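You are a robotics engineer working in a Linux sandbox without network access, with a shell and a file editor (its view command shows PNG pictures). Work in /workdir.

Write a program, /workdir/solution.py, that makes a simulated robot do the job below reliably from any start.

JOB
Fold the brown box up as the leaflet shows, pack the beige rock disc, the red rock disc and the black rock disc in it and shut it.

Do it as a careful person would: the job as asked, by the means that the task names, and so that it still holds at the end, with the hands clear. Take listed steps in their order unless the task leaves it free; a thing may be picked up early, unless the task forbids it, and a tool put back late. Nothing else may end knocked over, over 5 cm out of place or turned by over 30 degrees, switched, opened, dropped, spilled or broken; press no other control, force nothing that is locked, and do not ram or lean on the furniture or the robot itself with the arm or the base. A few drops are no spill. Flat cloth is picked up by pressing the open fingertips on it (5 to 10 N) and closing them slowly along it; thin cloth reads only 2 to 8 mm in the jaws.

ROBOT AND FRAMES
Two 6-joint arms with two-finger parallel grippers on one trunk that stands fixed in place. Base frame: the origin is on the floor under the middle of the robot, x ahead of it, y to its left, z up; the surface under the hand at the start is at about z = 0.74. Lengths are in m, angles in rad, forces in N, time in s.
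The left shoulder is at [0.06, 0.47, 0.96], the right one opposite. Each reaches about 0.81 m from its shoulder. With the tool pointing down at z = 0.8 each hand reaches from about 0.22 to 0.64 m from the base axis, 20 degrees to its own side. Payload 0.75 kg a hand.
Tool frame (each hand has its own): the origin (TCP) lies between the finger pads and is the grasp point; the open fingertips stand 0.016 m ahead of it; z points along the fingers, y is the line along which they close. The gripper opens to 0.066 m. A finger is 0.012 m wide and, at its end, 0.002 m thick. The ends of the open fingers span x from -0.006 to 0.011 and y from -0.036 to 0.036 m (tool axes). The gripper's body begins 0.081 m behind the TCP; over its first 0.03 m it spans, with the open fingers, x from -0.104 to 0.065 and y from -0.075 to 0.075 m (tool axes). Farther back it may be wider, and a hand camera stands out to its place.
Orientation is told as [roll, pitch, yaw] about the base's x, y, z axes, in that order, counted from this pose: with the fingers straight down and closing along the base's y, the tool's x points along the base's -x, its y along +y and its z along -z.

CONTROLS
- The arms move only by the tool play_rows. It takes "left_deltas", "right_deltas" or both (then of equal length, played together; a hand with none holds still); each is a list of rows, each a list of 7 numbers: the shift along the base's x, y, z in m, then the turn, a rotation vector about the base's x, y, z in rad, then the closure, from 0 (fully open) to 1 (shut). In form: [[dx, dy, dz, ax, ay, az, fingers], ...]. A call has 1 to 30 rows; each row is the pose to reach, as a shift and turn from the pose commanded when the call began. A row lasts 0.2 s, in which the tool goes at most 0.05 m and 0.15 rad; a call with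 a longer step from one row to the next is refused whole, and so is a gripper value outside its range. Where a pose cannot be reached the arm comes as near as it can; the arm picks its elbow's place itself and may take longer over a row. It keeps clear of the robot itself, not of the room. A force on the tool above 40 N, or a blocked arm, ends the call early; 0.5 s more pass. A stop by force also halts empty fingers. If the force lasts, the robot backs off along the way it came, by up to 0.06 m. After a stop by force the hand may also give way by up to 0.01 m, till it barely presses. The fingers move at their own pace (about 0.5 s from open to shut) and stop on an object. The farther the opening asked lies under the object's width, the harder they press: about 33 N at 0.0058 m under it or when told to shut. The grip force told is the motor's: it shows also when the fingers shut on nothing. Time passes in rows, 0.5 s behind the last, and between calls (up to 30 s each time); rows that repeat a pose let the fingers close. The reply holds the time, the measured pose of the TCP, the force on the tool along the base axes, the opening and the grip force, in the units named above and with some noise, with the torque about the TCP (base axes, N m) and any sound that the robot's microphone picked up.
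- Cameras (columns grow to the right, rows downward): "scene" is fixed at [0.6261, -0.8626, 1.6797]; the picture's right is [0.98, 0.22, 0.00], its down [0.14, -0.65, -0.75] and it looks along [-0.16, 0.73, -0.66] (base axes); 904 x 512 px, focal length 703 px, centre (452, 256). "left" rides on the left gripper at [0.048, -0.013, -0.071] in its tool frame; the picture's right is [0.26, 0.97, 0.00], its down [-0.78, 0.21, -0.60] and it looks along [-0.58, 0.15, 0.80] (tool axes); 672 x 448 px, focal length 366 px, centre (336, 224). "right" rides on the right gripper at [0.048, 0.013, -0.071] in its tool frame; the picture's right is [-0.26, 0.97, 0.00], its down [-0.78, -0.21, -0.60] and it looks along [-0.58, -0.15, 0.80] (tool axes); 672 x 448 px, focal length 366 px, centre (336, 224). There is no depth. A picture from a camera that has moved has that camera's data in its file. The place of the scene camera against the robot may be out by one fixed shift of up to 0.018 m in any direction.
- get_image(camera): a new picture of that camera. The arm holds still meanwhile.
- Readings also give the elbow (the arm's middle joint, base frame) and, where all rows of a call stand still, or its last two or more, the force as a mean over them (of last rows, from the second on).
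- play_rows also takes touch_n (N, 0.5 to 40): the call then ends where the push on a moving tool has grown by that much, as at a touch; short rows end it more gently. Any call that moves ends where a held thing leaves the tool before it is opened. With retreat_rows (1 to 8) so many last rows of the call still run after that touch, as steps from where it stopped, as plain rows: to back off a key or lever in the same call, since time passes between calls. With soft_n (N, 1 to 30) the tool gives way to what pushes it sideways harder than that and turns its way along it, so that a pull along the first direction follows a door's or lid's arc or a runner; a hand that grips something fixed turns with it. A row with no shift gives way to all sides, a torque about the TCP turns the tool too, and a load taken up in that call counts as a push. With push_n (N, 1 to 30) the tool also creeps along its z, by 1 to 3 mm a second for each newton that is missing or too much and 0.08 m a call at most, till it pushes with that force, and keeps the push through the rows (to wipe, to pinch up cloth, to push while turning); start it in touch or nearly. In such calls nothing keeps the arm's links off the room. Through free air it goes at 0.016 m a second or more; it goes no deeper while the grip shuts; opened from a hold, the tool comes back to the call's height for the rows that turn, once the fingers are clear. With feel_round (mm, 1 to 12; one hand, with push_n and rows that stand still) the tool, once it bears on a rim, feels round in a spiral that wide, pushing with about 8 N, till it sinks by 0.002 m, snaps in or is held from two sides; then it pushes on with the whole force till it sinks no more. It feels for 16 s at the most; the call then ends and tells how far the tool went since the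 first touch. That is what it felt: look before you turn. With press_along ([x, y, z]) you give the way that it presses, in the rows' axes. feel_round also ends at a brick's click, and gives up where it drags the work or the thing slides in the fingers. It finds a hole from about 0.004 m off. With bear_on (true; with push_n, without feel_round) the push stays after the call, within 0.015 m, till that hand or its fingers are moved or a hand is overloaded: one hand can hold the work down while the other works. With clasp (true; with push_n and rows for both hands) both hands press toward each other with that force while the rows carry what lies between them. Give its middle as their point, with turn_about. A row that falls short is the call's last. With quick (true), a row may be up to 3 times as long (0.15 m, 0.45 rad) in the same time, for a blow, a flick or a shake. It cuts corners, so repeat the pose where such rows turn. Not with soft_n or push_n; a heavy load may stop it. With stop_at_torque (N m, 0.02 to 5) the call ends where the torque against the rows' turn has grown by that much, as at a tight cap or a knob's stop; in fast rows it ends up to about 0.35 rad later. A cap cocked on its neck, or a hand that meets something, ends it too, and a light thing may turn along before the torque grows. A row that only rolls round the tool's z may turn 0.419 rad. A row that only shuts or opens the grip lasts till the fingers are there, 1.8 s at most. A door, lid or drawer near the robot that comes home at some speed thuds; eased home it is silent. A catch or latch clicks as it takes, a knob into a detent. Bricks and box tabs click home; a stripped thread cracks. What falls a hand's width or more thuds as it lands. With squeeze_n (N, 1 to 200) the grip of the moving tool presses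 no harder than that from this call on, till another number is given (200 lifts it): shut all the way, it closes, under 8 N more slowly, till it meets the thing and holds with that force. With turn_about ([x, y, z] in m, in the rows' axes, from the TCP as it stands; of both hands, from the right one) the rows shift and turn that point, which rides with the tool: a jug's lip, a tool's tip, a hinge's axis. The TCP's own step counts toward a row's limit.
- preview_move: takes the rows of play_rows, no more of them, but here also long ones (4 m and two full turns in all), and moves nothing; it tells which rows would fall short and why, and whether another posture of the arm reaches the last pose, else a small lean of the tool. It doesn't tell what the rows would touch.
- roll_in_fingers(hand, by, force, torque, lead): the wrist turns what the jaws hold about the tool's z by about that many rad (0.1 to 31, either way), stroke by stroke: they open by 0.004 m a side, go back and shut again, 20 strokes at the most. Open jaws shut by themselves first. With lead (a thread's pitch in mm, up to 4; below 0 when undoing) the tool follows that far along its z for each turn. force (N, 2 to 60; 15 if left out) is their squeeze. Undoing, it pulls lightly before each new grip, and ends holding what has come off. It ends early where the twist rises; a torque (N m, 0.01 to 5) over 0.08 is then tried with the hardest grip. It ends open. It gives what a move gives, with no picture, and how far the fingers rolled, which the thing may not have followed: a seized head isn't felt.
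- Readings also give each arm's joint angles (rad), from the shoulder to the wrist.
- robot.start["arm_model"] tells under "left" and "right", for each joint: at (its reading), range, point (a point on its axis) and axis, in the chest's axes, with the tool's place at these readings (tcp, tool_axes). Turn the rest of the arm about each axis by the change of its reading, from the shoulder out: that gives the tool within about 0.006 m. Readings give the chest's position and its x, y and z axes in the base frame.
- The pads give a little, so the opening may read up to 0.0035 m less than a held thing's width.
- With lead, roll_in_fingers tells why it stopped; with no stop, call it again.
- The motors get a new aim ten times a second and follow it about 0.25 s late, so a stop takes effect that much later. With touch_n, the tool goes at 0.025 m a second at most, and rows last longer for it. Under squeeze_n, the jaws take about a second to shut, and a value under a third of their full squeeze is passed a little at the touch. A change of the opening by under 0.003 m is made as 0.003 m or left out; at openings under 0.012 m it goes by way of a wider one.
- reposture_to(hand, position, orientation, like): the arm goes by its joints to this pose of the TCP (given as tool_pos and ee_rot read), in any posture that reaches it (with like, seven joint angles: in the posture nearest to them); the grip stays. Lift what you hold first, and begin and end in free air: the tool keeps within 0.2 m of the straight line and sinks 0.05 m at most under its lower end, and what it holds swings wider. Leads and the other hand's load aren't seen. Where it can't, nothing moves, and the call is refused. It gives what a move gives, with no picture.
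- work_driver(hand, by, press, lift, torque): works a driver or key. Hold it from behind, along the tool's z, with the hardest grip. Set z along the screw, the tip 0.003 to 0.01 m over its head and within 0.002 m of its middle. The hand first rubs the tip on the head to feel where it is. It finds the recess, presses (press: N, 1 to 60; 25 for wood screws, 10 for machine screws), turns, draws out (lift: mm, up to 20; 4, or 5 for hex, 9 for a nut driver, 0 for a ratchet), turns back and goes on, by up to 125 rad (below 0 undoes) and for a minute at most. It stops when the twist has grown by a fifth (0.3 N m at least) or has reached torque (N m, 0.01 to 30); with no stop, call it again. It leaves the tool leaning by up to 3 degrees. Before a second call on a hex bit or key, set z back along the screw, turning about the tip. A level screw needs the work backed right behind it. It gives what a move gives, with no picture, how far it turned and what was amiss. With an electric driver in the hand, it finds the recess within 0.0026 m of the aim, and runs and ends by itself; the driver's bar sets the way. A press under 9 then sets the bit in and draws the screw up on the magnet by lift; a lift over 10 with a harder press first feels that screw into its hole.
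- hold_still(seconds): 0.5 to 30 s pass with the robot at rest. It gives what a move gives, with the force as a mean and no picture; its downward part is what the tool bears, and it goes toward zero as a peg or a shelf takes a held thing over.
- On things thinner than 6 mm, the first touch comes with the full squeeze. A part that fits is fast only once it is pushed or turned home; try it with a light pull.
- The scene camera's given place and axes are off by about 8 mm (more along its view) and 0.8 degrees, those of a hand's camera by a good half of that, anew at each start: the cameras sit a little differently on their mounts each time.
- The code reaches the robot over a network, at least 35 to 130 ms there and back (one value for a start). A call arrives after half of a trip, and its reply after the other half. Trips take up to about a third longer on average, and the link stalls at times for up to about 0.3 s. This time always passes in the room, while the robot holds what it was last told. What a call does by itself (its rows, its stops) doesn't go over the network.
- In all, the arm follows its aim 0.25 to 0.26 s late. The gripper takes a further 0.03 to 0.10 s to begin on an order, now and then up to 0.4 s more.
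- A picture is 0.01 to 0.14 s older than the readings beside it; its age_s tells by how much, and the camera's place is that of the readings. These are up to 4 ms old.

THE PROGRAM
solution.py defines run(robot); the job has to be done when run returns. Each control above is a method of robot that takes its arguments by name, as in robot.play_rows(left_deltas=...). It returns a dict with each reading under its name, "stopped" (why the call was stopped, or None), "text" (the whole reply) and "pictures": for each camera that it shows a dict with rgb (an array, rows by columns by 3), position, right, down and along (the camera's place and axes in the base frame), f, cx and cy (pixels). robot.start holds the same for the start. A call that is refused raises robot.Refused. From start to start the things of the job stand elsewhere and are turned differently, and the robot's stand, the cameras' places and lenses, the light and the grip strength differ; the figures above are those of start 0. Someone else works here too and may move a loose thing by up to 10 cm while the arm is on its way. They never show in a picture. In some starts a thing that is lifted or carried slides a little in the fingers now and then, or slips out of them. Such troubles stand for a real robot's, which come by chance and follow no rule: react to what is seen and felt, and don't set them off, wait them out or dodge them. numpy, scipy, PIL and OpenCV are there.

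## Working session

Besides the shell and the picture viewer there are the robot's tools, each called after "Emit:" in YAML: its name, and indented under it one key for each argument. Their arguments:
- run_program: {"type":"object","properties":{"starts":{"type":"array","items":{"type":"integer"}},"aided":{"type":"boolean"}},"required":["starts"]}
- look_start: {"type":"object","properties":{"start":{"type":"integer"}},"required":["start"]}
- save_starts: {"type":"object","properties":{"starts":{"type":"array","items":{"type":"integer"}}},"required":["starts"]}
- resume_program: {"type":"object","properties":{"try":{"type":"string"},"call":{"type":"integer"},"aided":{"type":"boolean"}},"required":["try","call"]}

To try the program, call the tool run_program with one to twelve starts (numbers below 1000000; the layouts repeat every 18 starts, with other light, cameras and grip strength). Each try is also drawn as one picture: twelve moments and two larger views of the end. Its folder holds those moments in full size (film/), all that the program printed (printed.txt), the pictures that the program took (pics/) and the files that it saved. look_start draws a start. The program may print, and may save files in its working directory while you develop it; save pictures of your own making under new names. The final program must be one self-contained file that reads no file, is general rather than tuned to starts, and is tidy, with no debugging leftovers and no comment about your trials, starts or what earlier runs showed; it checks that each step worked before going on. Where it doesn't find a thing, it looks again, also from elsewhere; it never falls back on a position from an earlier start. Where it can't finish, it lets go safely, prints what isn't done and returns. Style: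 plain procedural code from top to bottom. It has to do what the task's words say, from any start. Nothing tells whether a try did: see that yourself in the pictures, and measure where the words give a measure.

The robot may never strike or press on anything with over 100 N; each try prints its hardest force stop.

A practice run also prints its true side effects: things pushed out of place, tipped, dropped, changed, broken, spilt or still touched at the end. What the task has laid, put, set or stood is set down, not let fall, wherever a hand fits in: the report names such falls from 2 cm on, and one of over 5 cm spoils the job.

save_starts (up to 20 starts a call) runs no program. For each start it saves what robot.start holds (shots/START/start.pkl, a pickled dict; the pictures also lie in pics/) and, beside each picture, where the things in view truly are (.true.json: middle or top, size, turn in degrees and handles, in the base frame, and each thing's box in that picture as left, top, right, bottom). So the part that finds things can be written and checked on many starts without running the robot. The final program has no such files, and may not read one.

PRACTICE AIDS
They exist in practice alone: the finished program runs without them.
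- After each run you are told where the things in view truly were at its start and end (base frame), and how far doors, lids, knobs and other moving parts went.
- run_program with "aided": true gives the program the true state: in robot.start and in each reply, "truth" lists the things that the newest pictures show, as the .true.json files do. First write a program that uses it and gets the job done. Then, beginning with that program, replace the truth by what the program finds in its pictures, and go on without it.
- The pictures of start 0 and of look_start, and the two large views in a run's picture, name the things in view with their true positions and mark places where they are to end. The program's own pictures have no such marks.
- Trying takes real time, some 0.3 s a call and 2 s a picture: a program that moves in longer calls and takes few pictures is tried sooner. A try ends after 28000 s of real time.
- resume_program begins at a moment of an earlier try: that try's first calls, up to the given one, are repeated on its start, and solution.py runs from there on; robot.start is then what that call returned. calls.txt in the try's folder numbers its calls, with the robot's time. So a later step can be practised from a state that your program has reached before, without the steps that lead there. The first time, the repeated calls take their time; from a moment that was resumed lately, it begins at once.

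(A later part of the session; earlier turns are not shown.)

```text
truly, at the start (base frame, m): brown box middle [0.32, 0.101, 0.741], turned -53.0 degrees; rock disc middle [0.485, -0.111, 0.753], turned -156.0 degrees; brown box inside top [0.321, 0.102, 0.743], turned -53.0 degrees; rock disc middle [0.535, -0.174, 0.753], turned -141.0 degrees; rock disc middle [0.585, -0.236, 0.753], turned -126.0 degrees; brown box back wall middle [0.386, 0.151, 0.741], turned to -0.0 degrees (shut 90.0, open 0.0); brown box lid middle [0.449, 0.198, 0.741], turned to -0.0 degrees (shut 90.0, open 0.0); brown box right back ear middle [0.456, 0.057, 0.741], turned to 0.0 degrees (shut 90.0, open 0.0); brown box right lid wing middle [0.515, 0.114, 0.741], turned to 0.0 degrees (shut 90.0, open 0.0); brown box left back ear middle [0.315, 0.245, 0.741], turned to 0.0 degrees (shut 90.0, open 0.0); brown box right side middle [0.391, 0.007, 0.741], turned to 0.0 degrees (shut 90.0, open 0.0); brown box left lid wing middle [0.386, 0.286, 0.741], turned to 0.0 degrees (shut 90.0, open 0.0); brown box left side middle [0.249, 0.196, 0.741], turned to 0.0 degrees (shut 90.0, open 0.0); brown box lid flap middle [0.507, 0.242, 0.741], turned to 0.0 degrees (shut 90.0, open 0.0); brown box front wall middle [0.253, 0.051, 0.741], turned to -0.0 degrees (shut 90.0, open 0.0); brown box wall top middle [0.233, 0.036, 0.741], turned to -0.0 degrees (shut 90.0, open 0.0)
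truly, at the end (base frame, m): brown box inside top [0.32, 0.095, 0.743], turned -23.0 degrees; brown box back wall middle [0.343, 0.151, 0.763], turned to 87.2 degrees (shut 90.0, open 0.0); brown box lid middle [0.322, 0.1, 0.782], turned to 95.4 degrees (shut 90.0, open 0.0); brown box left lid wing middle [0.236, 0.134, 0.766], turned to 89.8 degrees (shut 90.0, open 0.0); brown box left side middle [0.23, 0.131, 0.763], turned to 90.8 degrees (shut 90.0, open 0.0); disc tray middle [0.535, -0.174, 0.744], turned -141.0 degrees; brown box right lid wing middle [0.406, 0.063, 0.766], turned to 91.1 degrees (shut 90.0, open 0.0); brown box wall top middle [0.297, 0.04, 0.784], turned to 92.9 degrees (shut 90.0, open 0.0); brown box left front ear middle [0.233, 0.066, 0.763], turned to 89.6 degrees (shut 90.0, open 0.0); brown box right side middle [0.408, 0.056, 0.763], turned to 89.8 degrees (shut 90.0, open 0.0); brown box lid flap middle [0.3, 0.047, 0.762], turned to 84.1 degrees (shut 90.0, open 0.0); brown box inner wall middle [0.298, 0.043, 0.763], turned to 86.2 degrees (shut 90.0, open 0.0)
truly, parts that move: brown box back wall turns from 90 (shut) to 0 (open) degrees: -0 at the start, -1.1 to 90.6 on the way, 87.2 at the end; brown box lid turns from 90 (shut) to 0 (open) degrees: -0 at the start, -0.1 to 95.5 on the way, 95.4 at the end; brown box right back ear turns from 90 (shut) to 0 (open) degrees: 0 at the start, -50.2 to 152.8 on the way, 89.3 at the end; brown box right lid wing turns from 90 (shut) to 0 (open) degrees: 0 at the start, -0.8 to 117.5 on the way, 91.1 at the end; brown box left back ear turns from 90 (shut) to 0 (open) degrees: 0 at the start, -50.8 to 151.4 on the way, 89.4 at the end; brown box right side turns from 90 (shut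) to 0 (open) degrees: 0 at the start, 0 to 154.5 on the way, 89.8 at the end; brown box left lid wing turns from 90 (shut) to 0 (open) degrees: 0 at the start, -1.2 to 129.8 on the way, 89.8 at the end; brown box left side turns from 90 (shut) to 0 (open) degrees: 0 at the start, 0 to 154.1 on the way, 90.8 at the end
The box is folded, packed and shut.

start 515: the program ran to its end; ended at 925 s after 432 calls; force stops 0; side effects: none; picture: runs/176_start515/film.png
truly, at the start (base frame, m): brown box middle [0.364, 0.066, 0.741], turned -52.0 degrees; rock disc middle [0.675, -0.243, 0.753], turned 28.0 degrees; brown box inside top [0.366, 0.067, 0.743], turned -52.0 degrees; rock disc middle [0.62, -0.184, 0.753], turned 43.0 degrees; rock disc middle [0.565, -0.126, 0.753], turned 58.0 degrees; brown box left side middle [0.292, 0.159, 0.741], turned to 0.0 degrees (shut 90.0, open 0.0); brown box left back ear middle [0.357, 0.21, 0.741], turned to 0.0 degrees (shut 90.0, open 0.0); brown box back wall middle [0.43, 0.117, 0.741], turned to -0.0 degrees (shut 90.0, open 0.0); brown box left front ear middle [0.224, 0.107, 0.741], turned to -0.0 degrees (shut 90.0, open 0.0); brown box front wall middle [0.298, 0.015, 0.741], turned to -0.0 degrees (shut 90.0, open 0.0); brown box wall top middle [0.279, 0.0, 0.741], turned to -0.0 degrees (shut 90.0, open 0.0); brown box right front ear middle [0.369, -0.08, 0.741], turned to -0.0 degrees (shut 90.0, open 0.0); brown box inner wall middle [0.259, -0.015, 0.741], turned to 0.0 degrees (shut 90.0, open 0.0); brown box left lid wing middle [0.428, 0.252, 0.741], turned to 0.0 degrees (shut 90.0, open 0.0); brown box lid middle [0.492, 0.165, 0.741], turned to -0.0 degrees (shut 90.0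, open 0.0); brown box right side middle [0.437, -0.027, 0.741], turned to 0.0 degrees (shut 90.0, open 0.0)
truly, at the end (base frame, m): brown box inside top [0.322, 0.096, 0.743], turned -23.0 degrees; brown box back wall middle [0.346, 0.152, 0.763], turned to 87.2 degrees (shut 90.0, open 0.0); brown box left lid wing middle [0.24, 0.135, 0.767], turned to 92.8 degrees (shut 90.0, open 0.0); brown box lid middle [0.324, 0.101, 0.783], turned to 94.0 degrees (shut 90.0, open 0.0); brown box left side middle [0.233, 0.132, 0.763], turned to 91.4 degrees (shut 90.0, open 0.0); disc box leaflet middle [0.672, 0.39, 0.873], turned -51.0 degrees; brown box right lid wing middle [0.408, 0.063, 0.767], turned to 91.4 degrees (shut 90.0, open 0.0); brown box wall top middle [0.298, 0.041, 0.785], turned to 88.9 degrees (shut 90.0, open 0.0); brown box left front ear middle [0.235, 0.068, 0.762], turned to 89.6 degrees (shut 90.0, open 0.0); brown box lid flap middle [0.302, 0.048, 0.765], turned to 85.5 degrees (shut 90.0, open 0.0); brown box right side middle [0.41, 0.056, 0.763], turned to 89.8 degrees (shut 90.0, open 0.0); brown box inner wall middle [0.3, 0.044, 0.764], turned to 90.2 degrees (shut 90.0, open 0.0)
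truly, parts that move: brown box left side turns from 90 (shut) to 0 (open) degrees: 0 at the start, 0 to 153.3 on the way, 91.4 at the end; brown box left back ear turns from 90 (shut) to 0 (open) degrees: 0 at the start, -47.8 to 151 on the way, 89.5 at the end; brown box back wall turns from 90 (shut) to 0 (open) degrees: -0 at the start, -0.2 to 90.6 on the way, 87.2 at the end; brown box left front ear turns from 90 (shut) to 0 (open) degrees: -0 at the start, -47.3 to 149.5 on the way, 89.6 at the end; brown box front wall turns from 90 (shut) to 0 (open) degrees: -0 at the start, -5.5 to 91 on the way, 89.3 at the end; brown box wall top turns from 90 (shut) to 0 (open) degrees: -0 at the start, -2 to 98.6 on the way, 88.9 at the end; brown box right front ear turns from 90 (shut) to 0 (open) degrees: -0 at the start, -43.9 to 140.1 on the way, 89.5 at the end; brown box inner wall turns from 90 (shut) to 0 (open) degrees: 0 at the start, -1.5 to 109.6 on the way, 90.2 at the end
The box is folded, packed and shut.

start 516: the program ran to its end; ended at 967 s after 461 calls; force stops 0; side effects: none; picture: runs/176_start516/film.png
truly, at the start (base frame, m): brown box middle [0.314, 0.094, 0.741], turned -55.0 degrees; rock disc middle [0.495, -0.156, 0.753], turned -60.0 degrees; brown box inside top [0.315, 0.095, 0.743], turned -55.0 degrees; rock disc middle [0.552, -0.099, 0.753], turned -45.0 degrees; rock disc middle [0.608, -0.043, 0.753], turned -30.0 degrees; brown box back wall middle [0.382, 0.142, 0.741], turned to -0.0 degrees (shut 90.0, open 0.0); brown box lid middle [0.445, 0.188, 0.741], turned to -0.0 degrees (shut 90.0, open 0.0); brown box left back ear middle [0.313, 0.238, 0.741], turned to 0.0 degrees (shut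 90.0, open 0.0); brown box left lid wing middle [0.385, 0.277, 0.741], turned to 0.0 degrees (shut 90.0, open 0.0); brown box lid flap middle [0.505, 0.23, 0.741], turned to 0.0 degrees (shut 90.0, open 0.0); brown box left side middle [0.245, 0.19, 0.741], turned to 0.0 degrees (shut 90.0, open 0.0); brown box right lid wing middle [0.51, 0.101, 0.741], turned to 0.0 degrees (shut 90.0, open 0.0); brown box right back ear middle [0.45, 0.046, 0.741], turned to 0.0 degrees (shut 90.0, open 0.0); brown box right side middle [0.383, -0.002, 0.741], turned to 0.0 degrees (shut 90.0, open 0.0); brown box front wall middle [0.246, 0.046, 0.741], turned to -0.0 degrees (shut 90.0, open 0.0); brown box wall top middle [0.226, 0.031, 0.741], turned to -0.0 degrees (shut 90.0, open 0.0)
truly, at the end (base frame, m): brown box middle [0.324, 0.084, 0.741], turned -24.0 degrees; brown box inside top [0.325, 0.086, 0.743], turned -24.0 degrees; brown box back wall middle [0.35, 0.142, 0.763], turned to 87.2 degrees (shut 90.0, open 0.0); brown box left lid wing middle [0.242, 0.127, 0.767], turned to 90.6 degrees (shut 90.0, open 0.0); brown box lid middle [0.327, 0.091, 0.783], turned to 94.3 degrees (shut 90.0, open 0.0); brown box left side middle [0.236, 0.124, 0.763], turned to 90.6 degrees (shut 90.0, open 0.0); disc box leaflet middle [0.701, 0.346, 0.873], turned -46.0 degrees; brown box right lid wing middle [0.41, 0.051, 0.767], turned to 90.4 degrees (shut 90.0, open 0.0); brown box wall top middle [0.3, 0.031, 0.784], turned to 93.3 degrees (shut 90.0, open 0.0); brown box left front ear middle [0.237, 0.06, 0.763], turned to 89.6 degrees (shut 90.0, open 0.0); brown box lid flap middle [0.303, 0.039, 0.764], turned to 85.2 degrees (shut 90.0, open 0.0); brown box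 right side middle [0.412, 0.045, 0.763], turned to 89.7 degrees (shut 90.0, open 0.0); brown box inner wall middle [0.301, 0.035, 0.763], turned to 85.7 degrees (shut 90.0, open 0.0)
truly, parts that move: brown box back wall turns from 90 (shut) to 0 (open) degrees: -0 at the start, -0.6 to 90.6 on the way, 87.2 at the end; brown box lid turns from 90 (shut) to 0 (open) degrees: -0 at the start, -0 to 94.3 on the way, 94.3 at the end; brown box left back ear turns from 90 (shut) to 0 (open) degrees: 0 at the start, -54.2 to 152.3 on the way, 89.4 at the end; brown box left lid wing turns from 90 (shut) to 0 (open) degrees: 0 at the start, -1.2 to 131 on the way, 90.6 at the end; brown box lid flap turns from 90 (shut) to 0 (open) degrees: 0 at the start, -12.2 to 111.4 on the way, 85.2 at the end; brown box left side turns from 90 (shut) to 0 (open) degrees: 0 at the start, 0 to 155.1 on the way, 90.6 at the end; brown box right lid wing turns from 90 (shut) to 0 (open) degrees: 0 at the start, -0.4 to 116.8 on the way, 90.4 at the end; brown box right back ear turns from 90 (shut) to 0 (open) degrees: 0 at the start, -46.4 to 152.8 on the way, 89.3 at the end
The box is folded, packed and shut.
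```

```bash
cd /workdir; cat > dev/t443.py <<'E'
import glob,sys,cv2,numpy as np
tiles=[]
for d in sorted(glob.glob('/workdir/runs/%s_start*'%sys.argv[1])):
    r=cv2.imread(sorted(glob.glob(d+'/pics/*_right.png'))[-1]); s=cv2.imread(sorted(glob.glob(d+'/pics/*_scene.png'))[-1]); l=cv2.imread(sorted(glob.glob(d+'/pics/*_left.png'))[-1])
    t=np.hstack([cv2.resize(r[20:360,150:530],(224,200),interpolation=cv2.INTER_AREA),cv2.resize(l[20:400,120:545],(224,200),interpolation=cv2.INTER_AREA),cv2.resize(s[200:512,290:640],(224,200),interpolation=cv2.INTER_AREA)])
    cv2.putText(t,d[-3:],(4,18),0,0.6,(0,255,255),2); tiles.append(t)
cv2.imwrite('/workdir/v.png',np.vstack([np.hstack(tiles[i:i+2]) for i in range(0,len(tiles),2)]))
E
python3 dev/t443.py 176; cmp solution.py dev/final_v6.py && echo same
```

```text
same
```

View /workdir/v.png

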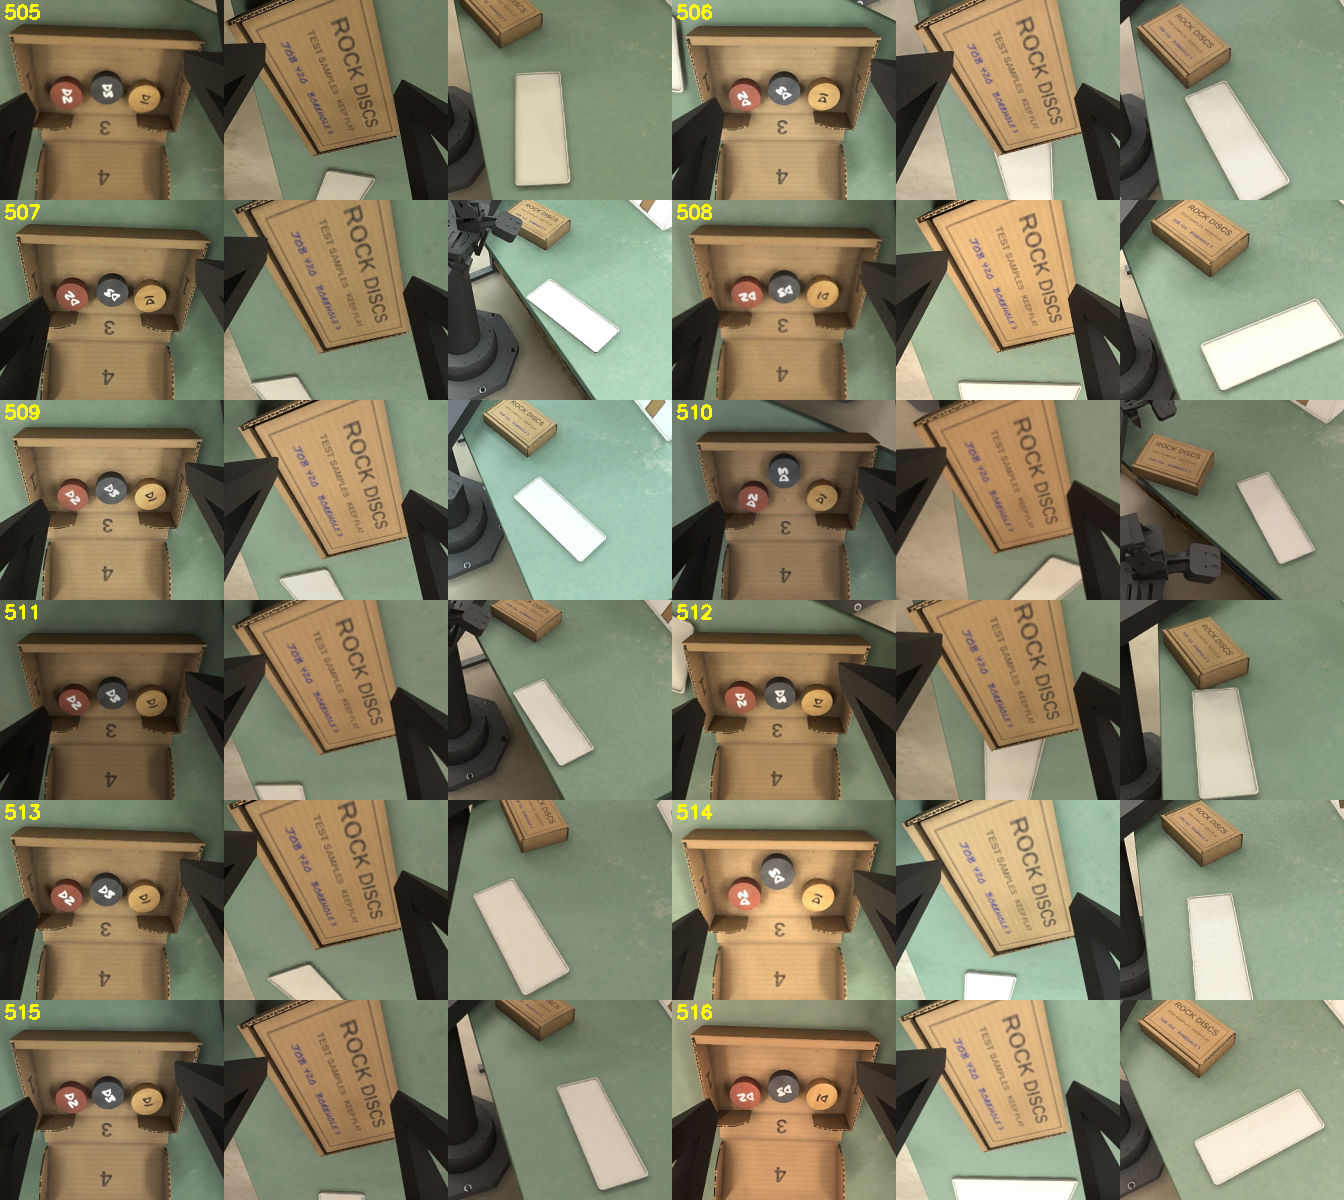

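Emit:
run_program:
  starts: [517,518,519,520,521,522]

```text
start 517: the program ran to its end; ended at 904 s after 426 calls; force stops 0; side effects: none; picture: runs/177_start517/film.png
truly, at the start (base frame, m): brown box middle [0.374, 0.08, 0.741], turned -28.0 degrees; rock disc middle [0.608, -0.094, 0.753], turned 174.0 degrees; brown box inside top [0.375, 0.081, 0.743], turned -28.0 degrees; rock disc middle [0.62, -0.173, 0.753], turned -171.0 degrees; rock disc middle [0.632, -0.252, 0.753], turned -156.0 degrees; brown box front wall middle [0.334, 0.007, 0.741], turned to -0.0 degrees (shut 90.0, open 0.0); brown box left side middle [0.27, 0.136, 0.741], turned to 0.0 degrees (shut 90.0, open 0.0); brown box back wall middle [0.413, 0.153, 0.741], turned to -0.0 degrees (shut 90.0, open 0.0); brown box wall top middle [0.323, -0.015, 0.741], turned to -0.0 degrees (shut 90.0, open 0.0); brown box left front ear middle [0.23, 0.061, 0.741], turned to -0.0 degrees (shut 90.0, open 0.0); brown box left back ear middle [0.309, 0.209, 0.741], turned to 0.0 degrees (shut 90.0, open 0.0); brown box inner wall middle [0.311, -0.037, 0.741], turned to -0.0 degrees (shut 90.0, open 0.0); brown box right side middle [0.478, 0.024, 0.741], turned to 0.0 degrees (shut 90.0, open 0.0); brown box right front ear middle [0.437, -0.051, 0.741], turned to -0.0 degrees (shut 90.0, open 0.0); brown box lid middle [0.45, 0.222, 0.741], turned to -0.0 degrees (shut 90.0, open 0.0); brown box right back ear middle [0.517, 0.097, 0.741], turned to 0.0 degrees (shut 90.0, open 0.0)
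truly, at the end (base frame, m): brown box inside top [0.319, 0.093, 0.743], turned -23.0 degrees; brown box back wall middle [0.343, 0.149, 0.763], turned to 87.2 degrees (shut 90.0, open 0.0); brown box left lid wing middle [0.237, 0.131, 0.766], turned to 92.8 degrees (shut 90.0, open 0.0); brown box lid middle [0.322, 0.098, 0.782], turned to 95.1 degrees (shut 90.0, open 0.0); brown box left side middle [0.231, 0.129, 0.763], turned to 91.7 degrees (shut 90.0, open 0.0); brown box right lid wing middle [0.405, 0.06, 0.766], turned to 91.2 degrees (shut 90.0, open 0.0); brown box wall top middle [0.296, 0.037, 0.785], turned to 90.2 degrees (shut 90.0, open 0.0); brown box right side middle [0.408, 0.053, 0.763], turned to 89.8 degrees (shut 90.0, open 0.0); brown box lid flap middle [0.299, 0.045, 0.763], turned to 84.4 degrees (shut 90.0, open 0.0); brown box inner wall middle [0.297, 0.041, 0.763], turned to 88.9 degrees (shut 90.0, open 0.0)
truly, parts that move: brown box front wall turns from 90 (shut) to 0 (open) degrees: -0 at the start, -2.1 to 90.7 on the way, 89.3 at the end; brown box left side turns from 90 (shut) to 0 (open) degrees: 0 at the start, 0 to 153.6 on the way, 91.7 at the end; brown box back wall turns from 90 (shut) to 0 (open) degrees: -0 at the start, -0.3 to 90.6 on the way, 87.2 at the end; brown box wall top turns from 90 (shut) to 0 (open) degrees: -0 at the start, -0.2 to 98.6 on the way, 90.2 at the end; brown box left front ear turns from 90 (shut) to 0 (open) degrees: -0 at the start, -48.6 to 148.4 on the way, 89.6 at the end; brown box left back ear turns from 90 (shut) to 0 (open) degrees: 0 at the start, -49.1 to 154.5 on the way, 89.4 at the end; brown box inner wall turns from 90 (shut) to 0 (open) degrees: -0 at the start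, -0 to 109.5 on the way, 88.9 at the end; brown box right side turns from 90 (shut) to 0 (open) degrees: 0 at the start, 0 to 154.8 on the way, 89.8 at the end
The box is folded, packed and shut.

start 518: the program ran to its end; ended at 989 s after 478 calls; force stops 0; side effects: none; picture: runs/177_start518/film.png
truly, at the start (base frame, m): brown box middle [0.313, 0.075, 0.741], turned -62.0 degrees; rock disc middle [0.487, -0.065, 0.753], turned -168.0 degrees; brown box inside top [0.314, 0.076, 0.743], turned -62.0 degrees; rock disc middle [0.524, -0.136, 0.753], turned -153.0 degrees; rock disc middle [0.56, -0.207, 0.753], turned -138.0 degrees; brown box front wall middle [0.24, 0.036, 0.741], turned to -0.0 degrees (shut 90.0, open 0.0); brown box wall top middle [0.218, 0.024, 0.741], turned to -0.0 degrees (shut 90.0, open 0.0); brown box left side middle [0.257, 0.179, 0.741], turned to 0.0 degrees (shut 90.0, open 0.0); brown box right front ear middle [0.294, -0.069, 0.741], turned to -0.0 degrees (shut 90.0, open 0.0); brown box inner wall middle [0.196, 0.012, 0.741], turned to -0.0 degrees (shut 90.0, open 0.0); brown box back wall middle [0.386, 0.114, 0.741], turned to -0.0 degrees (shut 90.0, open 0.0); brown box left front ear middle [0.182, 0.139, 0.741], turned to -0.0 degrees (shut 90.0, open 0.0); brown box right side middle [0.369, -0.029, 0.741], turned to 0.0 degrees (shut 90.0, open 0.0); brown box left back ear middle [0.33, 0.218, 0.741], turned to 0.0 degrees (shut 90.0, open 0.0); brown box right back ear middle [0.441, 0.01, 0.741], turned to 0.0 degrees (shut 90.0, open 0.0); brown box lid middle [0.455, 0.151, 0.741], turned to -0.0 degrees (shut 90.0, open 0.0)
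truly, at the end (base frame, m): brown box inside top [0.319, 0.096, 0.743], turned -24.0 degrees; brown box back wall middle [0.343, 0.152, 0.763], turned to 87.2 degrees (shut 90.0, open 0.0); brown box left lid wing middle [0.236, 0.136, 0.766], turned to 89.9 degrees (shut 90.0, open 0.0); brown box lid middle [0.321, 0.101, 0.782], turned to 95.3 degrees (shut 90.0, open 0.0); brown box left side middle [0.23, 0.133, 0.763], turned to 91.4 degrees (shut 90.0, open 0.0); disc box leaflet middle [0.656, 0.424, 0.873], turned -52.0 degrees; brown box wall top middle [0.295, 0.04, 0.784], turned to 93.2 degrees (shut 90.0, open 0.0); brown box right lid wing middle [0.404, 0.062, 0.766], turned to 91.2 degrees (shut 90.0, open 0.0); brown box right side middle [0.407, 0.056, 0.763], turned to 89.8 degrees (shut 90.0, open 0.0); brown box lid flap middle [0.298, 0.048, 0.762], turned to 84.2 degrees (shut 90.0, open 0.0); brown box inner wall middle [0.296, 0.044, 0.763], turned to 85.8 degrees (shut 90.0, open 0.0); disc tray middle [0.526, -0.139, 0.744], turned -153.0 degrees; brown box front wall middle [0.293, 0.037, 0.763], turned to 89.3 degrees (shut 90.0, open 0.0)
truly, parts that move: brown box front wall turns from 90 (shut) to 0 (open) degrees: -0 at the start, -1.9 to 90.7 on the way, 89.3 at the end; brown box wall top turns from 90 (shut) to 0 (open) degrees: -0 at the start, -0.2 to 98.9 on the way, 93.2 at the end; brown box left side turns from 90 (shut) to 0 (open) degrees: 0 at the start, 0 to 154.4 on the way, 91.4 at the end; brown box right front ear turns from 90 (shut) to 0 (open) degrees: -0 at the start, -59.2 to 146 on the way, 89.5 at the end; brown box inner wall turns from 90 (shut) to 0 (open) degrees: -0 at the start, -0 to 109.5 on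 the way, 85.8 at the end; brown box back wall turns from 90 (shut) to 0 (open) degrees: -0 at the start, -0.3 to 90.6 on the way, 87.2 at the end; brown box left front ear turns from 90 (shut) to 0 (open) degrees: -0 at the start, -51.4 to 148.5 on the way, 89.6 at the end; brown box right side turns from 90 (shut) to 0 (open) degrees: 0 at the start, 0 to 157.4 on the way, 89.8 at the end
The box is folded, packed and shut.

start 519: the program ran to its end; ended at 901 s after 440 calls; force stops 0; side effects: none; picture: runs/177_start519/film.png
truly, at the start (base frame, m): brown box middle [0.329, 0.18, 0.741], turned -47.0 degrees; rock disc middle [0.538, -0.204, 0.753], turned 10.0 degrees; brown box inside top [0.33, 0.181, 0.743], turned -47.0 degrees; rock disc middle [0.503, -0.132, 0.753], turned 25.0 degrees; rock disc middle [0.469, -0.059, 0.753], turned 40.0 degrees; brown box back wall middle [0.389, 0.237, 0.741], turned to -0.0 degrees (shut 90.0, open 0.0); brown box lid middle [0.446, 0.291, 0.741], turned to -0.0 degrees (shut 90.0, open 0.0); brown box front wall middle [0.268, 0.123, 0.741], turned to -0.0 degrees (shut 90.0, open 0.0); brown box left side middle [0.247, 0.266, 0.741], turned to 0.0 degrees (shut 90.0, open 0.0); brown box left back ear middle [0.308, 0.323, 0.741], turned to 0.0 degrees (shut 90.0, open 0.0); brown box right side middle [0.41, 0.094, 0.741], turned to 0.0 degrees (shut 90.0, open 0.0); brown box right back ear middle [0.47, 0.151, 0.741], turned to 0.0 degrees (shut 90.0, open 0.0); brown box wall top middle [0.25, 0.106, 0.741], turned to -0.0 degrees (shut 90.0, open 0.0); brown box left lid wing middle [0.374, 0.371, 0.741], turned to 0.0 degrees (shut 90.0, open 0.0); brown box right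 lid wing middle [0.522, 0.215, 0.741], turned to 0.0 degrees (shut 90.0, open 0.0); brown box left front ear middle [0.186, 0.207, 0.741], turned to -0.0 degrees (shut 90.0, open 0.0)
truly, at the end (base frame, m): brown box middle [0.329, 0.067, 0.741], turned -24.0 degrees; brown box inside top [0.33, 0.068, 0.743], turned -24.0 degrees; brown box back wall middle [0.354, 0.124, 0.763], turned to 87.2 degrees (shut 90.0, open 0.0); brown box left lid wing middle [0.247, 0.108, 0.767], turned to 90.3 degrees (shut 90.0, open 0.0); brown box left side middle [0.241, 0.105, 0.763], turned to 90.6 degrees (shut 90.0, open 0.0); brown box lid middle [0.332, 0.073, 0.783], turned to 94.5 degrees (shut 90.0, open 0.0); disc box leaflet middle [0.675, 0.469, 0.873], turned -35.0 degrees; disc tray middle [0.503, -0.132, 0.744], turned 25.0 degrees
truly, parts that move: brown box back wall turns from 90 (shut) to 0 (open) degrees: -0 at the start, -0.2 to 90.6 on the way, 87.2 at the end; brown box lid turns from 90 (shut) to 0 (open) degrees: -0 at the start, -0.4 to 94.5 on the way, 94.5 at the end; brown box front wall turns from 90 (shut) to 0 (open) degrees: -0 at the start, -2.1 to 90.8 on the way, 89.3 at the end; brown box left side turns from 90 (shut) to 0 (open) degrees: 0 at the start, 0 to 156.4 on the way, 90.6 at the end; brown box left back ear turns from 90 (shut) to 0 (open) degrees: 0 at the start, -58.7 to 150.5 on the way, 89.4 at the end; brown box right side turns from 90 (shut) to 0 (open) degrees: 0 at the start, 0 to 153.9 on the way, 89.7 at the end; brown box right back ear turns from 90 (shut) to 0 (open) degrees: 0 at the start, -48.4 to 149.2 on the way, 89.3 at the end; brown box wall top turns from 90 (shut) to 0 (open) degrees: -0 at the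 start, -0.3 to 98.7 on the way, 89.5 at the end
The box is folded, packed and shut.

start 520: the program ran to its end; ended at 950 s after 449 calls; force stops 0; side effects: none; picture: runs/177_start520/film.png
truly, at the start (base frame, m): brown box middle [0.324, 0.105, 0.741], turned -54.0 degrees; rock disc middle [0.413, -0.121, 0.753], turned -152.0 degrees; brown box inside top [0.325, 0.106, 0.743], turned -54.0 degrees; rock disc middle [0.467, -0.179, 0.753], turned -137.0 degrees; rock disc middle [0.521, -0.238, 0.753], turned -122.0 degrees; brown box back wall middle [0.391, 0.154, 0.741], turned to -0.0 degrees (shut 90.0, open 0.0); brown box front wall middle [0.257, 0.056, 0.741], turned to -0.0 degrees (shut 90.0, open 0.0); brown box right side middle [0.393, 0.009, 0.741], turned to 0.0 degrees (shut 90.0, open 0.0); brown box wall top middle [0.236, 0.041, 0.741], turned to -0.0 degrees (shut 90.0, open 0.0); brown box left side middle [0.255, 0.201, 0.741], turned to 0.0 degrees (shut 90.0, open 0.0); brown box right back ear middle [0.46, 0.058, 0.741], turned to 0.0 degrees (shut 90.0, open 0.0); brown box inner wall middle [0.217, 0.027, 0.741], turned to 0.0 degrees (shut 90.0, open 0.0); brown box right front ear middle [0.324, -0.041, 0.741], turned to -0.0 degrees (shut 90.0, open 0.0); brown box left back ear middle [0.322, 0.249, 0.741], turned to 0.0 degrees (shut 90.0, open 0.0); brown box left front ear middle [0.186, 0.15, 0.741], turned to -0.0 degrees (shut 90.0, open 0.0); brown box lid middle [0.455, 0.2, 0.741], turned to -0.0 degrees (shut 90.0, open 0.0)
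truly, at the end (base frame, m): brown box inside top [0.311, 0.093, 0.743], turned -23.0 degrees; brown box back wall middle [0.335, 0.15, 0.763], turned to 87.2 degrees (shut 90.0, open 0.0); brown box left lid wing middle [0.227, 0.132, 0.767], turned to 89.3 degrees (shut 90.0, open 0.0); brown box lid middle [0.313, 0.098, 0.783], turned to 94.6 degrees (shut 90.0, open 0.0); disc tray middle [0.467, -0.179, 0.744], turned -137.0 degrees; brown box left side middle [0.222, 0.129, 0.763], turned to 91.5 degrees (shut 90.0, open 0.0); brown box right lid wing middle [0.397, 0.061, 0.767], turned to 91.4 degrees (shut 90.0, open 0.0); brown box wall top middle [0.288, 0.038, 0.784], turned to 91.1 degrees (shut 90.0, open 0.0); brown box right side middle [0.399, 0.055, 0.763], turned to 89.8 degrees (shut 90.0, open 0.0); brown box lid flap middle [0.291, 0.046, 0.764], turned to 84.9 degrees (shut 90.0, open 0.0); brown box inner wall middle [0.289, 0.041, 0.763], turned to 87.9 degrees (shut 90.0, open 0.0)
truly, parts that move: brown box back wall turns from 90 (shut) to 0 (open) degrees: -0 at the start, -0.6 to 90.6 on the way, 87.2 at the end; brown box front wall turns from 90 (shut) to 0 (open) degrees: -0 at the start, -5.5 to 90.8 on the way, 89.3 at the end; brown box right side turns from 90 (shut) to 0 (open) degrees: 0 at the start, 0 to 153.9 on the way, 89.8 at the end; brown box wall top turns from 90 (shut) to 0 (open) degrees: -0 at the start, -1.8 to 98.9 on the way, 91.1 at the end; brown box left side turns from 90 (shut) to 0 (open) degrees: 0 at the start, 0 to 156.3 on the way, 91.5 at the end; brown box right back ear turns from 90 (shut) to 0 (open) degrees: 0 at the start, -48.4 to 151.5 on the way, 89.3 at the end; brown box inner wall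 turns from 90 (shut) to 0 (open) degrees: 0 at the start, -1.1 to 109.4 on the way, 87.9 at the end; brown box right front ear turns from 90 (shut) to 0 (open) degrees: -0 at the start, -47.9 to 146.9 on the way, 89.5 at the end
The box is folded, packed and shut.

start 521: the program ran to its end; ended at 939 s after 466 calls; force stops 0; side effects: none; picture: runs/177_start521/film.png
truly, at the start (base frame, m): brown box middle [0.323, 0.096, 0.741], turned -53.0 degrees; rock disc middle [0.495, -0.156, 0.753], turned -60.0 degrees; brown box inside top [0.325, 0.097, 0.743], turned -53.0 degrees; rock disc middle [0.552, -0.099, 0.753], turned -45.0 degrees; rock disc middle [0.608, -0.043, 0.753], turned -30.0 degrees; brown box back wall middle [0.39, 0.147, 0.741], turned to -0.0 degrees (shut 90.0, open 0.0); brown box left side middle [0.252, 0.19, 0.741], turned to 0.0 degrees (shut 90.0, open 0.0); brown box front wall middle [0.257, 0.046, 0.741], turned to -0.0 degrees (shut 90.0, open 0.0); brown box left back ear middle [0.318, 0.24, 0.741], turned to 0.0 degrees (shut 90.0, open 0.0); brown box wall top middle [0.237, 0.031, 0.741], turned to -0.0 degrees (shut 90.0, open 0.0); brown box right side middle [0.395, 0.002, 0.741], turned to 0.0 degrees (shut 90.0, open 0.0); brown box lid middle [0.452, 0.194, 0.741], turned to -0.0 degrees (shut 90.0, open 0.0); brown box right back ear middle [0.461, 0.053, 0.741], turned to 0.0 degrees (shut 90.0, open 0.0); brown box left front ear middle [0.184, 0.138, 0.741], turned to -0.0 degrees (shut 90.0, open 0.0); brown box inner wall middle [0.218, 0.016, 0.741], turned to 0.0 degrees (shut 90.0, open 0.0); brown box left lid wing middle [0.389, 0.281, 0.741], turned to 0.0 degrees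 (shut 90.0, open 0.0)
truly, at the end (base frame, m): brown box middle [0.319, 0.09, 0.741], turned -24.0 degrees; brown box inside top [0.319, 0.092, 0.743], turned -24.0 degrees; brown box back wall middle [0.344, 0.147, 0.763], turned to 87.2 degrees (shut 90.0, open 0.0); brown box left lid wing middle [0.237, 0.132, 0.767], turned to 92.5 degrees (shut 90.0, open 0.0); brown box lid middle [0.322, 0.097, 0.783], turned to 94.5 degrees (shut 90.0, open 0.0); brown box left side middle [0.231, 0.13, 0.763], turned to 90.5 degrees (shut 90.0, open 0.0); brown box right lid wing middle [0.405, 0.057, 0.767], turned to 90.8 degrees (shut 90.0, open 0.0); brown box wall top middle [0.295, 0.037, 0.784], turned to 92.9 degrees (shut 90.0, open 0.0); brown box left front ear middle [0.232, 0.065, 0.763], turned to 89.6 degrees (shut 90.0, open 0.0); disc box leaflet middle [0.712, 0.37, 0.873], turned -35.0 degrees; brown box lid flap middle [0.298, 0.044, 0.764], turned to 85.0 degrees (shut 90.0, open 0.0); brown box right side middle [0.407, 0.051, 0.763], turned to 89.8 degrees (shut 90.0, open 0.0); brown box inner wall middle [0.296, 0.04, 0.763], turned to 86.2 degrees (shut 90.0, open 0.0); brown box front wall middle [0.293, 0.034, 0.763], turned to 89.3 degrees (shut 90.0, open 0.0)
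truly, parts that move: brown box back wall turns from 90 (shut) to 0 (open) degrees: -0 at the start, -0.8 to 90.6 on the way, 87.2 at the end; brown box left side turns from 90 (shut) to 0 (open) degrees: 0 at the start, 0 to 151.5 on the way, 90.5 at the end; brown box front wall turns from 90 (shut) to 0 (open) degrees: -0 at the start, -1.9 to 91 on the way, 89.3 at the end; brown box left back ear turns from 90 (shut) to 0 (open) degrees: 0 at the start, -41.3 to 151.8 on the way, 89.4 at the end; brown box wall top turns from 90 (shut) to 0 (open) degrees: -0 at the start, -0.3 to 98.3 on the way, 92.9 at the end; brown box right side turns from 90 (shut) to 0 (open) degrees: 0 at the start, 0 to 154.3 on the way, 89.8 at the end; brown box lid turns from 90 (shut) to 0 (open) degrees: -0 at the start, -0.1 to 94.5 on the way, 94.5 at the end; brown box right back ear turns from 90 (shut) to 0 (open) degrees: 0 at the start, -49.8 to 151.4 on the way, 89.3 at the end
The box is folded, packed and shut.

start 522: the program ran to its end; ended at 939 s after 458 calls; force stops 0; side effects: none; picture: runs/177_start522/film.png
truly, at the start (base frame, m): brown box middle [0.317, 0.175, 0.741], turned -45.0 degrees; rock disc middle [0.455, -0.065, 0.753], turned -164.0 degrees; brown box inside top [0.319, 0.176, 0.743], turned -45.0 degrees; rock disc middle [0.496, -0.134, 0.753], turned -149.0 degrees; rock disc middle [0.537, -0.202, 0.753], turned -134.0 degrees; brown box front wall middle [0.259, 0.115, 0.741], turned to -0.0 degrees (shut 90.0, open 0.0); brown box right side middle [0.402, 0.092, 0.741], turned to 0.0 degrees (shut 90.0, open 0.0); brown box wall top middle [0.241, 0.098, 0.741], turned to -0.0 degrees (shut 90.0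, open 0.0); brown box right front ear middle [0.341, 0.031, 0.741], turned to -0.0 degrees (shut 90.0, open 0.0); brown box back wall middle [0.376, 0.234, 0.741], turned to -0.0 degrees (shut 90.0, open 0.0); brown box inner wall middle [0.224, 0.08, 0.741], turned to 0.0 degrees (shut 90.0, open 0.0); brown box right back ear middle [0.459, 0.15, 0.741], turned to 0.0 degrees (shut 90.0, open 0.0); disc tray middle [0.496, -0.134, 0.744], turned -149.0 degrees; brown box left side middle [0.233, 0.258, 0.741], turned to 0.0 degrees (shut 90.0, open 0.0); brown box left front ear middle [0.174, 0.197, 0.741], turned to -0.0 degrees (shut 90.0, open 0.0); brown box left back ear middle [0.292, 0.316, 0.741], turned to 0.0 degrees (shut 90.0, open 0.0)
truly, at the end (base frame, m): brown box inside top [0.32, 0.089, 0.743], turned -24.0 degrees; brown box back wall middle [0.345, 0.145, 0.763], turned to 87.3 degrees (shut 90.0, open 0.0); brown box left lid wing middle [0.238, 0.129, 0.766], turned to 92.2 degrees (shut 90.0, open 0.0); brown box lid middle [0.322, 0.094, 0.782], turned to 95.6 degrees (shut 90.0, open 0.0); brown box left side middle [0.231, 0.126, 0.763], turned to 91.4 degrees (shut 90.0, open 0.0); disc box leaflet middle [0.697, 0.435, 0.873], turned -51.0 degrees; disc tray middle [0.496, -0.134, 0.744], turned -149.0 degrees; brown box right lid wing middle [0.405, 0.055, 0.766], turned to 91.9 degrees (shut 90.0, open 0.0); brown box wall top middle [0.295, 0.034, 0.785], turned to 89.9 degrees (shut 90.0, open 0.0); brown box right side middle [0.407, 0.048, 0.763], turned to 89.8 degrees (shut 90.0, open 0.0); brown box lid flap middle [0.299, 0.042, 0.761], turned to 83.9 degrees (shut 90.0, open 0.0)
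truly, parts that move: brown box front wall turns from 90 (shut) to 0 (open) degrees: -0 at the start, -2.4 to 90.9 on the way, 89.3 at the end; brown box right side turns from 90 (shut) to 0 (open) degrees: 0 at the start, 0 to 152.4 on the way, 89.8 at the end; brown box wall top turns from 90 (shut) to 0 (open) degrees: -0 at the start, -0.3 to 96.8 on the way, 89.9 at the end; brown box right front ear turns from 90 (shut) to 0 (open) degrees: -0 at the start, -43.1 to 148.5 on the way, 89.6 at the end; brown box back wall turns from 90 (shut) to 0 (open) degrees: -0 at the start, -0.2 to 90.6 on the way, 87.3 at the end; brown box inner wall turns from 90 (shut) to 0 (open) degrees: 0 at the start, 0 to 109.2 on the way, 89.1 at the end; brown box right back ear turns from 90 (shut) to 0 (open) degrees: 0 at the start, -43.5 to 152 on the way, 89.3 at the end; brown box left side turns from 90 (shut) to 0 (open) degrees: 0 at the start, 0 to 151.9 on the way, 91.4 at the end
The box is folded, packed and shut.
```

```bash
cd /workdir; python3 dev/t443.py 177; cmp solution.py dev/final_v6.py && echo same; cat runs/17[67]_start*/printed.txt | sort | uniq -c; grep -n -i -E "start [0-9]|trial|debug|earlier run" solution.py; for d in runs/17[67]_start*; do echo $d $(grep -c reposture $d/calls.txt) $(ls $d/pics/*_right.png | wc -l); done
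```

```text
same
     18 The box is folded, packed and shut.
runs/176_start505 4 16
runs/176_start506 4 16
runs/176_start507 8 16
runs/176_start508 6 16
runs/176_start509 4 16
runs/176_start510 4 16
runs/176_start511 6 16
runs/176_start512 4 16
runs/176_start513 6 16
runs/176_start514 4 16
runs/176_start515 4 16
runs/176_start516 6 16
runs/177_start517 4 16
runs/177_start518 6 18
runs/177_start519 4 16
runs/177_start520 4 16
runs/177_start521 7 17
runs/177_start522 6 16
```

View /workdir/v.png

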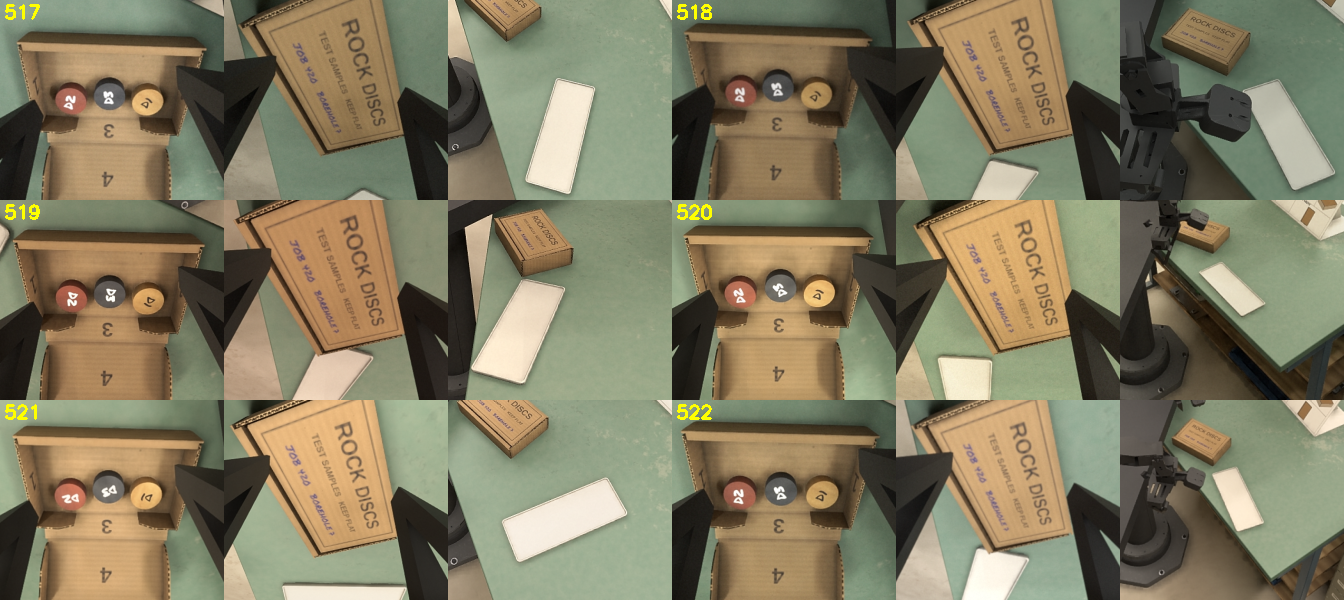

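```bash
cd /workdir; python3 - <<'E'
import glob,cv2,numpy as np
rows=[]
for d in ('runs/177_start518','runs/177_start521'):
    fs=sorted(glob.glob(d+'/pics/*_right.png'))[7:]; t=[]
    for f in fs:
        im=cv2.resize(cv2.imread(f),(270,180),interpolation=cv2.INTER_AREA); cv2.putText(im,d[-3:]+' '+f.split('/')[-1][:3],(4,18),0,0.6,(0,255,255),2); t.append(im)
    t+=[t[0]*0]*(12-len(t)); rows+=[np.hstack(t[:6]),np.hstack(t[6:])]
cv2.imwrite('v.png',np.vstack(rows))
E
for s in 518 521; do echo $s; ls runs/177_start$s/pics/*_right.png | tail -11 | xargs -n1 basename | tr '\n' ' '; echo; tail -85 runs/177_start$s/calls.txt | head -62 | awk '{printf "%s:%s:%s ",$1,$2,substr($4,1,3)}'; echo; done
```

```text
518
046_right.png 436_right.png 447_right.png 449_right.png 452_right.png 463_right.png 465_right.png 468_right.png 471_right.png 474_right.png 485_right.png 
394:824.6:pla 395:824.7:get 396:824.9:get 397:828.9:pla 398:831.3:pla 399:831.4:get 400:831.6:get 401:832.1:get 402:835.9:pla 403:836.0:get 404:837.8:pla 405:839.2:pla 406:840.9:pla 407:843.9:pla 408:844.0:get 409:844.2:get 410:845.6:pla 411:848.2:pla 412:850.8:pla 413:853.7:pla 414:853.8:get 415:855.5:pla 416:855.7:get 417:856.0:get 418:860.3:pla 419:860.4:get 420:862.2:pla 421:863.6:pla 422:865.2:pla 423:868.1:pla 424:868.2:get 425:868.4:get 426:869.8:pla 427:872.3:pla 428:875.1:pla 429:877.3:pla 430:877.5:get 431:879.2:pla 432:879.3:get 433:879.6:get 434:884.4:pla 435:884.5:get 436:887.9:pla 437:891.4:pla 438:891.5:get 439:891.8:get 440:896.1:pla 441:896.3:get 442:898.1:pla 443:899.5:pla 444:901.2:pla 445:904.6:pla 446:904.7:get 447:904.9:get 448:906.3:pla 449:908.7:pla 450:911.6:pla 451:913.8:pla 452:913.9:get 453:914.2:get 454:914.4:get 455:918.1:pla 
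521
044_right.png 047_right.png 423_right.png 433_right.png 444_right.png 446_right.png 449_right.png 460_right.png 462_right.png 465_right.png 476_right.png 
382:783.4:pla 383:783.4:get 384:783.5:get 385:783.9:get 386:787.8:pla 387:787.8:get 388:789.5:pla 389:790.8:pla 390:793.8:pla 391:796.3:pla 392:799.7:pla 393:799.7:get 394:799.8:get 395:800.2:get 396:804.7:pla 397:804.8:get 398:806.4:pla 399:807.8:pla 400:809.7:pla 401:812.9:pla 402:812.9:get 403:813.0:get 404:814.3:pla 405:816.8:pla 406:819.4:pla 407:822.2:pla 408:822.2:get 409:823.9:pla 410:823.9:get 411:824.1:get 412:828.1:pla 413:828.1:get 414:829.8:pla 415:831.1:pla 416:833.1:pla 417:835.9:pla 418:835.9:get 419:836.0:get 420:837.3:pla 421:839.8:pla 422:842.4:pla 423:845.1:pla 424:845.2:get 425:846.8:pla 426:846.8:get 427:847.0:get 428:851.0:pla 429:851.0:get 430:852.7:pla 431:854.1:pla 432:856.2:pla 433:859.4:pla 434:859.4:get 435:859.5:get 436:860.8:pla 437:863.2:pla 438:866.1:pla 439:869.1:pla 440:869.2:get 441:869.4:get 442:869.4:get 443:873.0:pla 
```

View /workdir/v.png

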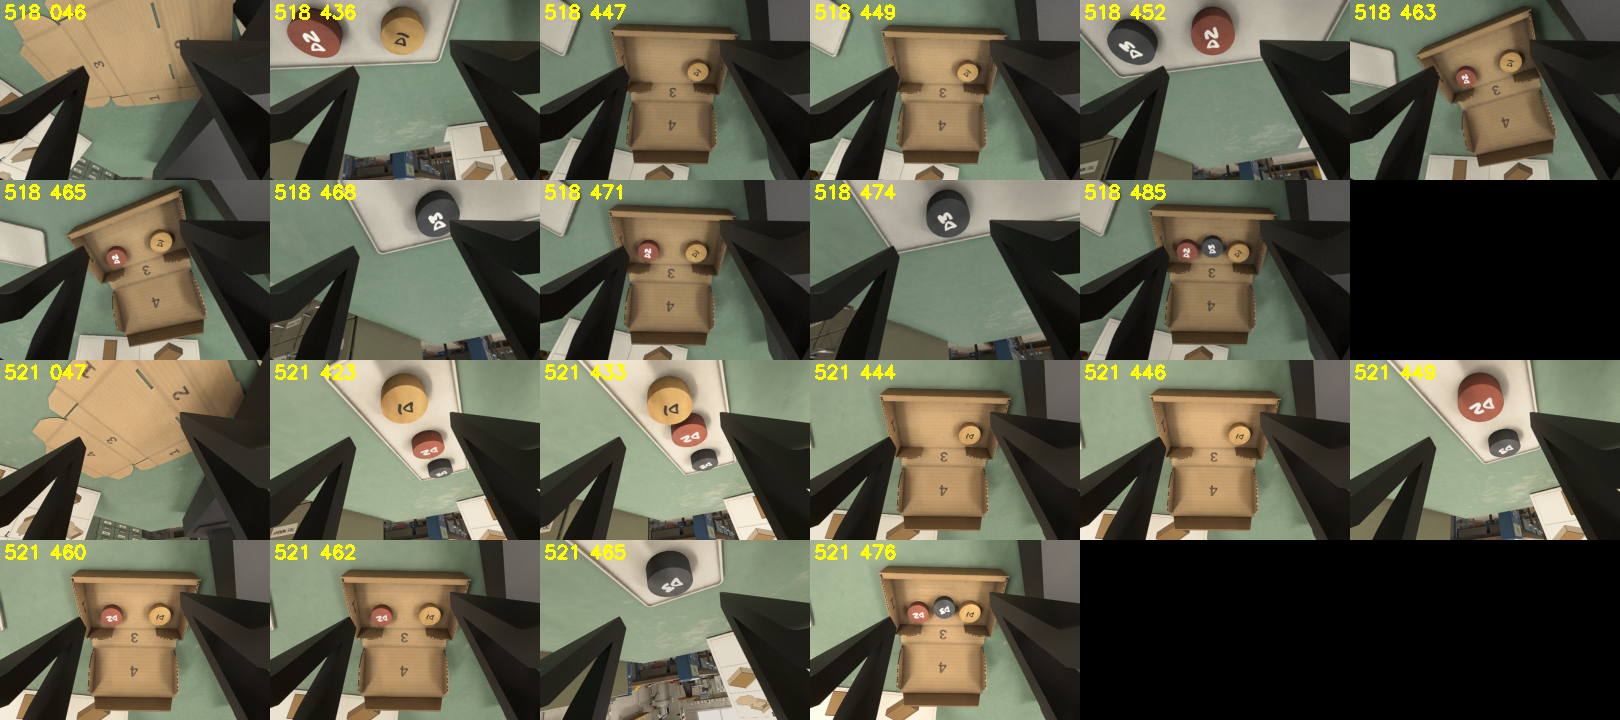

